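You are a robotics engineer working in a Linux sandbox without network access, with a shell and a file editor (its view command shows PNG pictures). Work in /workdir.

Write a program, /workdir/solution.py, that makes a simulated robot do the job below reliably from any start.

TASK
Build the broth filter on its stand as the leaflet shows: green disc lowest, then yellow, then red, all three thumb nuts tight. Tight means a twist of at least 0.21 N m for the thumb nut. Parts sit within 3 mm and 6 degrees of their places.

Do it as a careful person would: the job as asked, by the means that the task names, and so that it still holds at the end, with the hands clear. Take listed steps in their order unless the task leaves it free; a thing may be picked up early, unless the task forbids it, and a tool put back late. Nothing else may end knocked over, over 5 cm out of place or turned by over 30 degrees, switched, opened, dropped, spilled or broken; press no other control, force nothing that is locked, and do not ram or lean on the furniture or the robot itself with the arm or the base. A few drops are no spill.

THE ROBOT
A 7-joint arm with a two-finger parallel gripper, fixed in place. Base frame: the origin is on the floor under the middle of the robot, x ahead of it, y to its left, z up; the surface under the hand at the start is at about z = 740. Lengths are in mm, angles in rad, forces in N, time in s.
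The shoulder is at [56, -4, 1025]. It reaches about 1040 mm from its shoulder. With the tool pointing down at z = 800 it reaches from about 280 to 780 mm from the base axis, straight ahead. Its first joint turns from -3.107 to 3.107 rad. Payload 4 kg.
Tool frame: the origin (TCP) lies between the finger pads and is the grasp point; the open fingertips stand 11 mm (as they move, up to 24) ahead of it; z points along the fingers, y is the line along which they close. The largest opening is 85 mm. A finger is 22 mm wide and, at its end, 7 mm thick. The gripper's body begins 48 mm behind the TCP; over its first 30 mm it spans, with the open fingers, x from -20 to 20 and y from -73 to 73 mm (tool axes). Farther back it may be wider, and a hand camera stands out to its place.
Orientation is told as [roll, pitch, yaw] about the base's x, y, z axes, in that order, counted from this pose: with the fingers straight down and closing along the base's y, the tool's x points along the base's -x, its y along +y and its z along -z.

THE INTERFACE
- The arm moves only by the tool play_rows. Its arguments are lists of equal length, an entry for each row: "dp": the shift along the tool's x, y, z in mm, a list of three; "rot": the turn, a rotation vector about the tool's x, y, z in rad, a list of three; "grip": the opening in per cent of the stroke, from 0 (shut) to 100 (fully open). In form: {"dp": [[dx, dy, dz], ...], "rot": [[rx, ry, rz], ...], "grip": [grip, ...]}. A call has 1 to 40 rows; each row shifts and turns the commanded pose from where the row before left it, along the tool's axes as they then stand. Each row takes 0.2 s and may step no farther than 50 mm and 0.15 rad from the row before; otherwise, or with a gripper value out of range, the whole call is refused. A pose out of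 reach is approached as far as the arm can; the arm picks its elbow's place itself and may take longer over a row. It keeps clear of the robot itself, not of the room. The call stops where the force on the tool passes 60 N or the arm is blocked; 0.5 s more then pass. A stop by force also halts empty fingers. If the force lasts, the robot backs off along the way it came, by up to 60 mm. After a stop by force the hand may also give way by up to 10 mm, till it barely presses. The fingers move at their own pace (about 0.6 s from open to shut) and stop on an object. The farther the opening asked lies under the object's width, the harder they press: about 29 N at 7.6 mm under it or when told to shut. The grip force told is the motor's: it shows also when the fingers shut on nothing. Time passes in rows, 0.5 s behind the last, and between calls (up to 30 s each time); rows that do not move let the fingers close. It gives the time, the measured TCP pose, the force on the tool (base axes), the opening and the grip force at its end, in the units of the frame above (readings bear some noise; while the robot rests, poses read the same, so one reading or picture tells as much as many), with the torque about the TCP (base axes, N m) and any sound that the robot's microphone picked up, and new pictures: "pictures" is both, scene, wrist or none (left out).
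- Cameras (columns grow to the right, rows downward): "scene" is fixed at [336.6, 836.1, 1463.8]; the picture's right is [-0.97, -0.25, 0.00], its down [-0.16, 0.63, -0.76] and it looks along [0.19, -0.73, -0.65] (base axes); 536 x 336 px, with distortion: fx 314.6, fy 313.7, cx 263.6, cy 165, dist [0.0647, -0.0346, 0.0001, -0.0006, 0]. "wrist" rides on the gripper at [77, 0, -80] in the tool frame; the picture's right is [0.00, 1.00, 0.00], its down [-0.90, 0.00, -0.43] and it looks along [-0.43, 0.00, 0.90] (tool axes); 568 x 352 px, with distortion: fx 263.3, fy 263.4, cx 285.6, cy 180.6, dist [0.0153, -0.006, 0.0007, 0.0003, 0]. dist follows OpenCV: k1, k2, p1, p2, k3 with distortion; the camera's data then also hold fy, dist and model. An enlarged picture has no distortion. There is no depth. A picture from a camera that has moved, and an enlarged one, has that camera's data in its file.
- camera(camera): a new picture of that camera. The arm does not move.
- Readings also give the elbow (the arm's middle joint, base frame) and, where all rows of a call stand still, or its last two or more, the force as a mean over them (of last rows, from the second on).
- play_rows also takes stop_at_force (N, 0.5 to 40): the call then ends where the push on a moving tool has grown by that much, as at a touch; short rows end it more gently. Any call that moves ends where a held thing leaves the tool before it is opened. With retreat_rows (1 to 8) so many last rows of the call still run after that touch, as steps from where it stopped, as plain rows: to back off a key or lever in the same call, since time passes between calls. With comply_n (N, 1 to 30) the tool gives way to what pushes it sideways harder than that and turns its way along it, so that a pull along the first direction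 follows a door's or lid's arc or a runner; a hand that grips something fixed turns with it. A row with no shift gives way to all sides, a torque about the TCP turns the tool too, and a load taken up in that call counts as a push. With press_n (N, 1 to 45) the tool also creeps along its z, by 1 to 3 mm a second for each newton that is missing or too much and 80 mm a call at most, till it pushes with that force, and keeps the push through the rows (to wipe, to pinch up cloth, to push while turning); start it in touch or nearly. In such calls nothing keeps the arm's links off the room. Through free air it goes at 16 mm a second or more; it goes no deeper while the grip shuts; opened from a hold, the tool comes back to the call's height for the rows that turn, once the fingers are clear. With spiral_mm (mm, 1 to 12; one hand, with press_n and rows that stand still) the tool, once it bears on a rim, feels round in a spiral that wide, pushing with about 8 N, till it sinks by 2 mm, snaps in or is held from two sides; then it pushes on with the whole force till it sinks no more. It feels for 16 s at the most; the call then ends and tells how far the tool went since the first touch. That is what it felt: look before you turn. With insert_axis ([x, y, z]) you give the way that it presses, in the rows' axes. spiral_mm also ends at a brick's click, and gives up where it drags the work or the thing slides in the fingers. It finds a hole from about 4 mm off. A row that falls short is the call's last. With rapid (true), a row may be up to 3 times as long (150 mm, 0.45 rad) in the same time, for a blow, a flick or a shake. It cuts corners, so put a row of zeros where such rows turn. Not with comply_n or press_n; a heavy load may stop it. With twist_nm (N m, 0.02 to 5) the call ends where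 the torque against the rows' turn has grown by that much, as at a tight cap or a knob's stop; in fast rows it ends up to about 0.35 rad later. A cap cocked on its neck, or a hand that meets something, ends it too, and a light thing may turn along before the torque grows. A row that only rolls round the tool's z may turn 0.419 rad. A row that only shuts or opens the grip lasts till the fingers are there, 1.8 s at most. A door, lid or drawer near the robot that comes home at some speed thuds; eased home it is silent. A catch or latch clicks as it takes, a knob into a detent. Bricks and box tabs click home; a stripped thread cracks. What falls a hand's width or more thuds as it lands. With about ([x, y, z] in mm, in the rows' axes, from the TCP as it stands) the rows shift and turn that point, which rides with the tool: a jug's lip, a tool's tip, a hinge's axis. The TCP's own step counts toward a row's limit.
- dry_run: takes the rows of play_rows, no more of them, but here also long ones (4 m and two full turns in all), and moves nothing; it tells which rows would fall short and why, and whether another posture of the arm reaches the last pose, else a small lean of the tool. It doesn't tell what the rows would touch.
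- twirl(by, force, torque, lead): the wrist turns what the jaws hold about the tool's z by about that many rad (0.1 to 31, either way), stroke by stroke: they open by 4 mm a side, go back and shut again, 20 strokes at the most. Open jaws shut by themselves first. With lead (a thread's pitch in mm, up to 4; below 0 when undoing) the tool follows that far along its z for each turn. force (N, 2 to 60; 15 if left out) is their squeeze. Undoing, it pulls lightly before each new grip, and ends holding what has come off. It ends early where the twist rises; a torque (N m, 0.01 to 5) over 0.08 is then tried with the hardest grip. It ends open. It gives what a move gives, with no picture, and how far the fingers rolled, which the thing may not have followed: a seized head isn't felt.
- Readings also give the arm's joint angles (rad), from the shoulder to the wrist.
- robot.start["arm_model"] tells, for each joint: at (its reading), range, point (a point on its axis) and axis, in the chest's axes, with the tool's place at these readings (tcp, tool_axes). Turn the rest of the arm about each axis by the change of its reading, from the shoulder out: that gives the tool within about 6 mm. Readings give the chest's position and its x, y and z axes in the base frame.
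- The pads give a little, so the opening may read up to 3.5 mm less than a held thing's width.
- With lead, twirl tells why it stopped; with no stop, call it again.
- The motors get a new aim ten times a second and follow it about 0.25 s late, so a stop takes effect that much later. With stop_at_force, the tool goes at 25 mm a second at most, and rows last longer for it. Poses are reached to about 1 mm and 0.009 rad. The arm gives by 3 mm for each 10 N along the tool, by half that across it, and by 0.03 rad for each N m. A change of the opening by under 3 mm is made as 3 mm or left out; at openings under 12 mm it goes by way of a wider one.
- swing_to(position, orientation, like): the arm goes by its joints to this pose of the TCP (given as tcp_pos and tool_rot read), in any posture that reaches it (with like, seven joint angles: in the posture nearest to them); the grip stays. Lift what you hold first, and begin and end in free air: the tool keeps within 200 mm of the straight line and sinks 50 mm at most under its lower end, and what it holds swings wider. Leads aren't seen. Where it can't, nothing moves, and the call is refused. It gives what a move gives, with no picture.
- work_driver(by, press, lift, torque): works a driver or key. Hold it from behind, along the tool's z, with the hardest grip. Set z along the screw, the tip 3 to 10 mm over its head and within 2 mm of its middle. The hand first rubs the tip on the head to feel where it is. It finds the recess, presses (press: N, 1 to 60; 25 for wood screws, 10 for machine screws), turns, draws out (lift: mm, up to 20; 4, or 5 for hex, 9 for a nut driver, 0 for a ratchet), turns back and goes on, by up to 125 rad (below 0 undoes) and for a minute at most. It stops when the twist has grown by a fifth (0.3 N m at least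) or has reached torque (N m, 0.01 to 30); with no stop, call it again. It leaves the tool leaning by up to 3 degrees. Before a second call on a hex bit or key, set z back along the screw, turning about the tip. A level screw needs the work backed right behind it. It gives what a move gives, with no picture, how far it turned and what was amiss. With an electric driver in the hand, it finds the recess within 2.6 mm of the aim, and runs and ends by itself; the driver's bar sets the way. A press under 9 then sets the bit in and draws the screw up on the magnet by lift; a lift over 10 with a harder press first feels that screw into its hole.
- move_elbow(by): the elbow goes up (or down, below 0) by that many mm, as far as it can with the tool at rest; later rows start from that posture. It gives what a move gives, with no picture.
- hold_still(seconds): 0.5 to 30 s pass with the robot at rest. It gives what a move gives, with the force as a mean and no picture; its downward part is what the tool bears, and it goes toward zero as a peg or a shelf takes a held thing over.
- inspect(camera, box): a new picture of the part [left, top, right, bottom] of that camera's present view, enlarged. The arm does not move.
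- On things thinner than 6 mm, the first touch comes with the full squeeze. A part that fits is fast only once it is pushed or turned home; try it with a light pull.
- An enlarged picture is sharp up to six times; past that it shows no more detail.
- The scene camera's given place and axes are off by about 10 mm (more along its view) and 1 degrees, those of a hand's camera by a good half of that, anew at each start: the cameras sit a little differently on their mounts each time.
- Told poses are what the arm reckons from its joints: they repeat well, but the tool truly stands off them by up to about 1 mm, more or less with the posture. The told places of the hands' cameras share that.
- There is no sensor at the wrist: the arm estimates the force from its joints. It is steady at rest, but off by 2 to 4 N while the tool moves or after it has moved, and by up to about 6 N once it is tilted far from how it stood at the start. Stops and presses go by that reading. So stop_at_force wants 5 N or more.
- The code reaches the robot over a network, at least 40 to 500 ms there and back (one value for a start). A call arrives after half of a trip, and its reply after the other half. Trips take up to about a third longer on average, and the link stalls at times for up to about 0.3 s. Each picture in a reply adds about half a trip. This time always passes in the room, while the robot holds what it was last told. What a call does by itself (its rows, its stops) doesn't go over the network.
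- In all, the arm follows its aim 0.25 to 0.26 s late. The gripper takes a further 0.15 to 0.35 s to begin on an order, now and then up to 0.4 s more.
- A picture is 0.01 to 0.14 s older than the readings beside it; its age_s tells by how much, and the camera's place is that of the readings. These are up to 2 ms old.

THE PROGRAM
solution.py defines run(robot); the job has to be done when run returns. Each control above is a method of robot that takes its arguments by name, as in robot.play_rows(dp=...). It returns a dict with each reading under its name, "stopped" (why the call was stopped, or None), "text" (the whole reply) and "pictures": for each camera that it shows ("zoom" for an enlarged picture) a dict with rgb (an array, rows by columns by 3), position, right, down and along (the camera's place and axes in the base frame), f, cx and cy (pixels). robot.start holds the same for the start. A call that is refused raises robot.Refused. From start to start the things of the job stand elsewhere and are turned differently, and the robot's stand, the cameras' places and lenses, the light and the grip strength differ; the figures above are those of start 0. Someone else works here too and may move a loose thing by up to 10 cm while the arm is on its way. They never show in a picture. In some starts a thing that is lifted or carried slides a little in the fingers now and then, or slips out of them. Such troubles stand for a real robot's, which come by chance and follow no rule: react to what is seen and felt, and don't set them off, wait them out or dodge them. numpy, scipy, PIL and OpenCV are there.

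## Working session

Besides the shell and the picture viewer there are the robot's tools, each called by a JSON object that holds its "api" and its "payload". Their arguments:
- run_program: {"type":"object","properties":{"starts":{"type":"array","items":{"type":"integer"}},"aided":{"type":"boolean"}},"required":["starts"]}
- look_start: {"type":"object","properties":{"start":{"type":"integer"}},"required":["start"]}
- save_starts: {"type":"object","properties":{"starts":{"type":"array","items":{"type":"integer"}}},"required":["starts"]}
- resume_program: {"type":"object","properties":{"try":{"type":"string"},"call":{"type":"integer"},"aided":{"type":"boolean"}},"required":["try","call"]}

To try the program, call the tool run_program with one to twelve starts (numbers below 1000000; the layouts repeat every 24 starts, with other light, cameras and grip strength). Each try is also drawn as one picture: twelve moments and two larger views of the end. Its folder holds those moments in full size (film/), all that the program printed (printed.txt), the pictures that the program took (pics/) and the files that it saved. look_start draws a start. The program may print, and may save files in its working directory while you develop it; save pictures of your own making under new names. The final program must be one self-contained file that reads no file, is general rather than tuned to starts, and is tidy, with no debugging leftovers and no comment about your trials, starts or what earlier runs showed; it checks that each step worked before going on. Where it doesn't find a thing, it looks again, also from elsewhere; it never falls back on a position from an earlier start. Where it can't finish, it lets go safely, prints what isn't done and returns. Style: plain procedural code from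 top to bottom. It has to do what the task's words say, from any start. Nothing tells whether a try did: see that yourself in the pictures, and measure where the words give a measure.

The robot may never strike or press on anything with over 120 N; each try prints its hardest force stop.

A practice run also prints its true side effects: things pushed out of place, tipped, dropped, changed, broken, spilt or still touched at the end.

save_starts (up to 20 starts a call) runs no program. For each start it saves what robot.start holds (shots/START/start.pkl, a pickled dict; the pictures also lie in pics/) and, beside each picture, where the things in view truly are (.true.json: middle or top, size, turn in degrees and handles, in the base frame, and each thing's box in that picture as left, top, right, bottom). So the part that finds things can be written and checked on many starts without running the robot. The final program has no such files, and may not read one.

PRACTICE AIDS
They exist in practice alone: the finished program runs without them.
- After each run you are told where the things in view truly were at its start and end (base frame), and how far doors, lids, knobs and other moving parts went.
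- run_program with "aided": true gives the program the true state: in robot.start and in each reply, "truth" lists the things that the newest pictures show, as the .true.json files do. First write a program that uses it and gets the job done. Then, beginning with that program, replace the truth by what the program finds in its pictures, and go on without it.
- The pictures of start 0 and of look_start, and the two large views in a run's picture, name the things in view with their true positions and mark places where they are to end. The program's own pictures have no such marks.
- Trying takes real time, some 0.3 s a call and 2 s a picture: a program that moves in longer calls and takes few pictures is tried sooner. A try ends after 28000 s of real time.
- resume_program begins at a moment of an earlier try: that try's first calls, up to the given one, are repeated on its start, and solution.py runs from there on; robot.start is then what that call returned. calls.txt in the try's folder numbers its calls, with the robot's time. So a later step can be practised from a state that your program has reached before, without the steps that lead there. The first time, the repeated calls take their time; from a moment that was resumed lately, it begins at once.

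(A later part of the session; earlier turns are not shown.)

View /tmp/nuts.png

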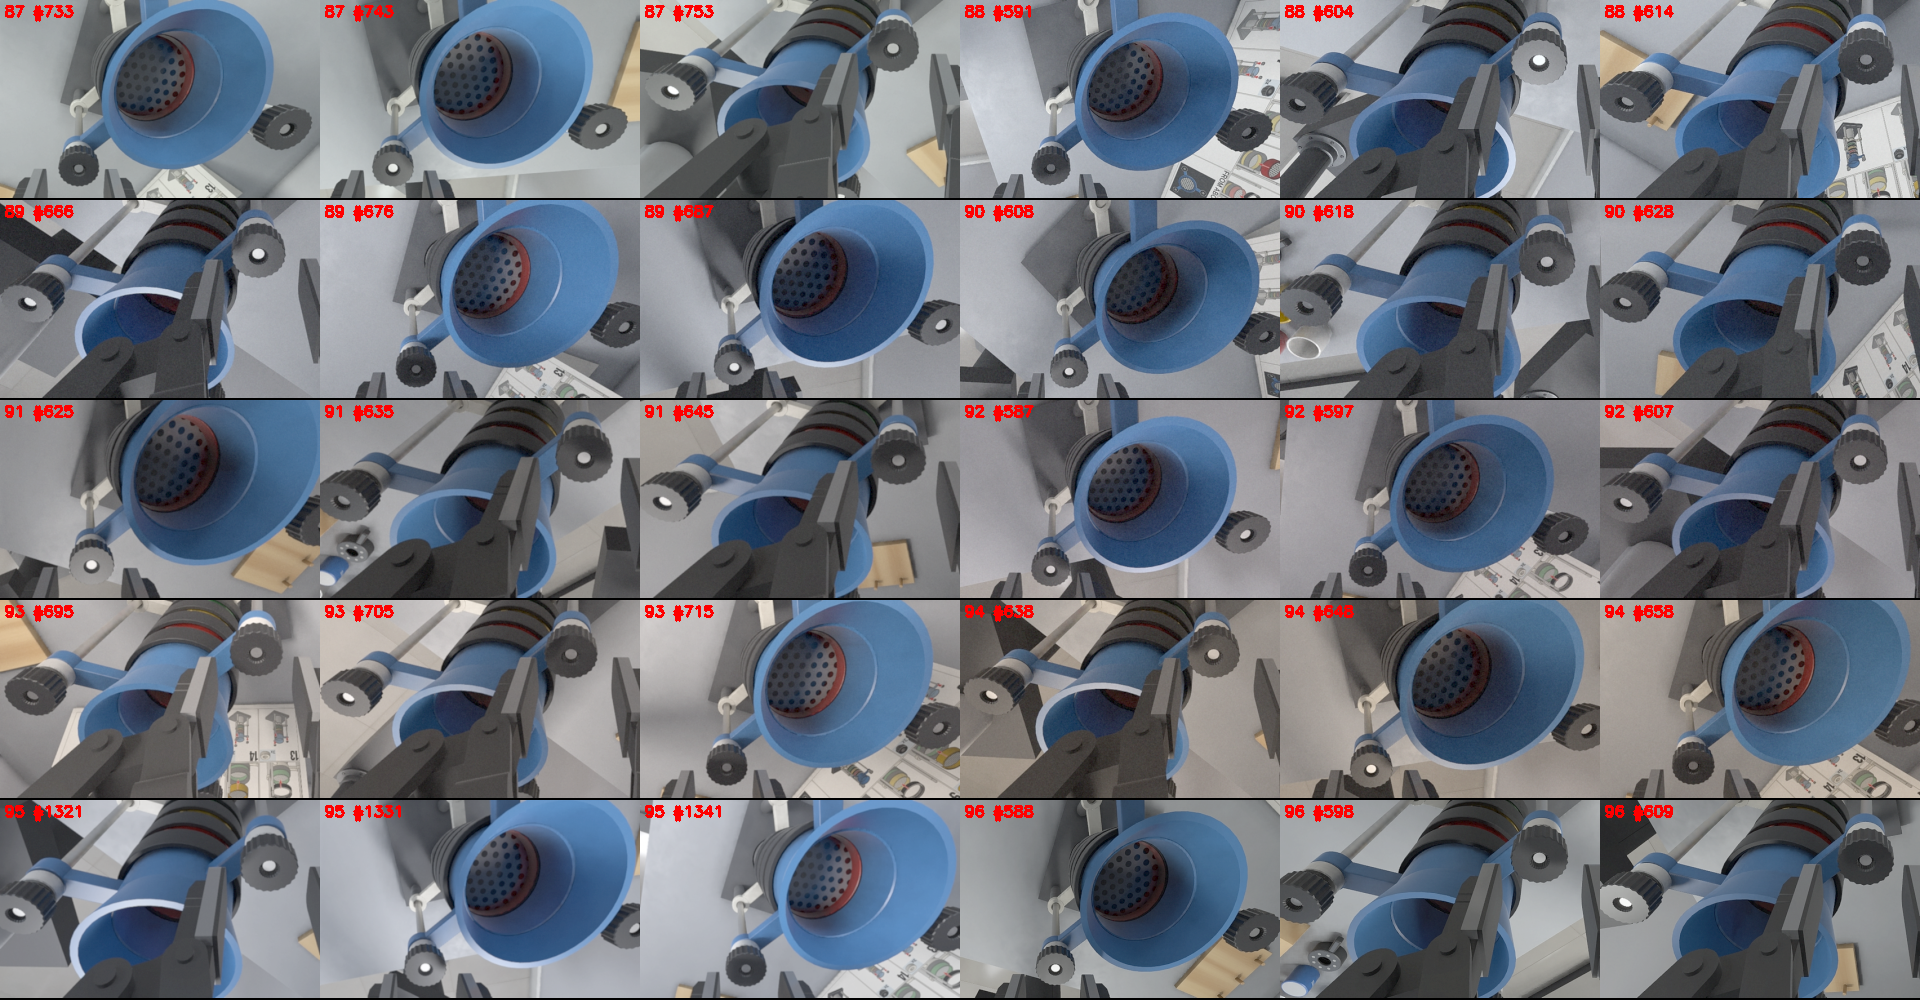

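View /tmp/order.png

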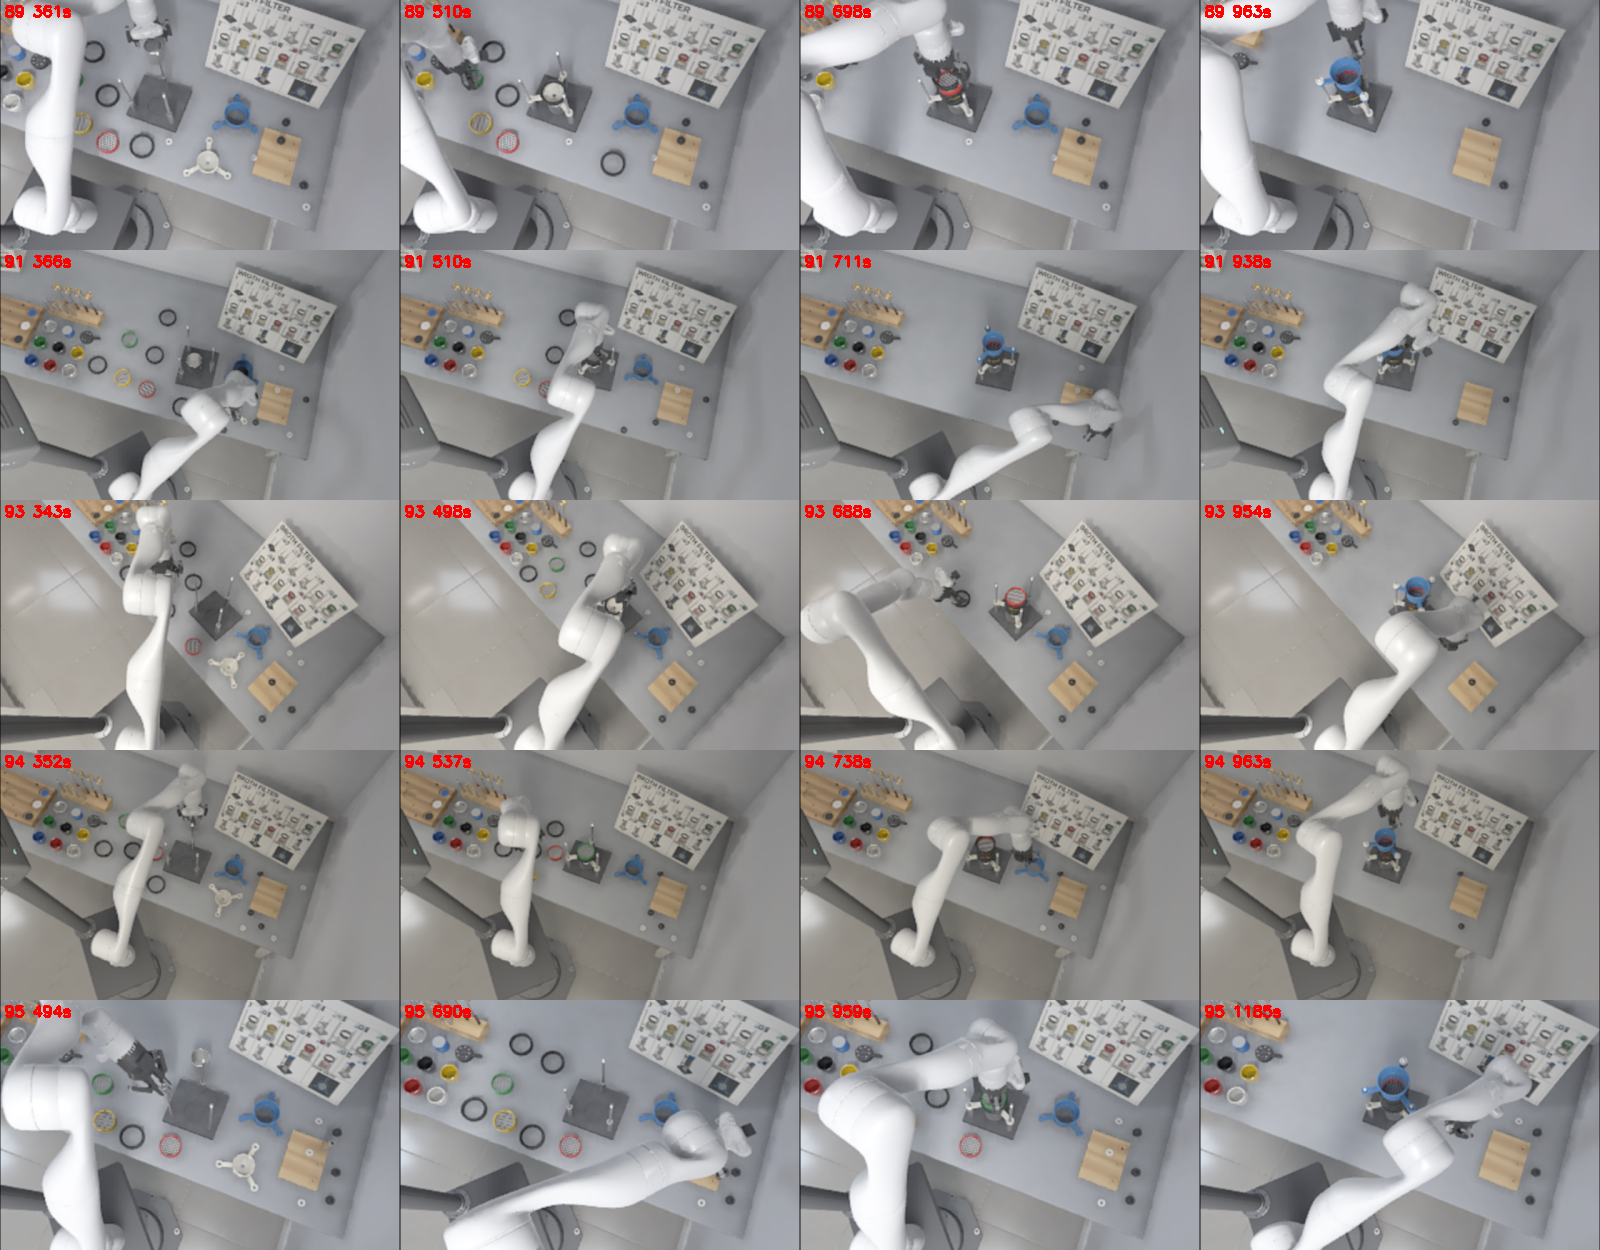

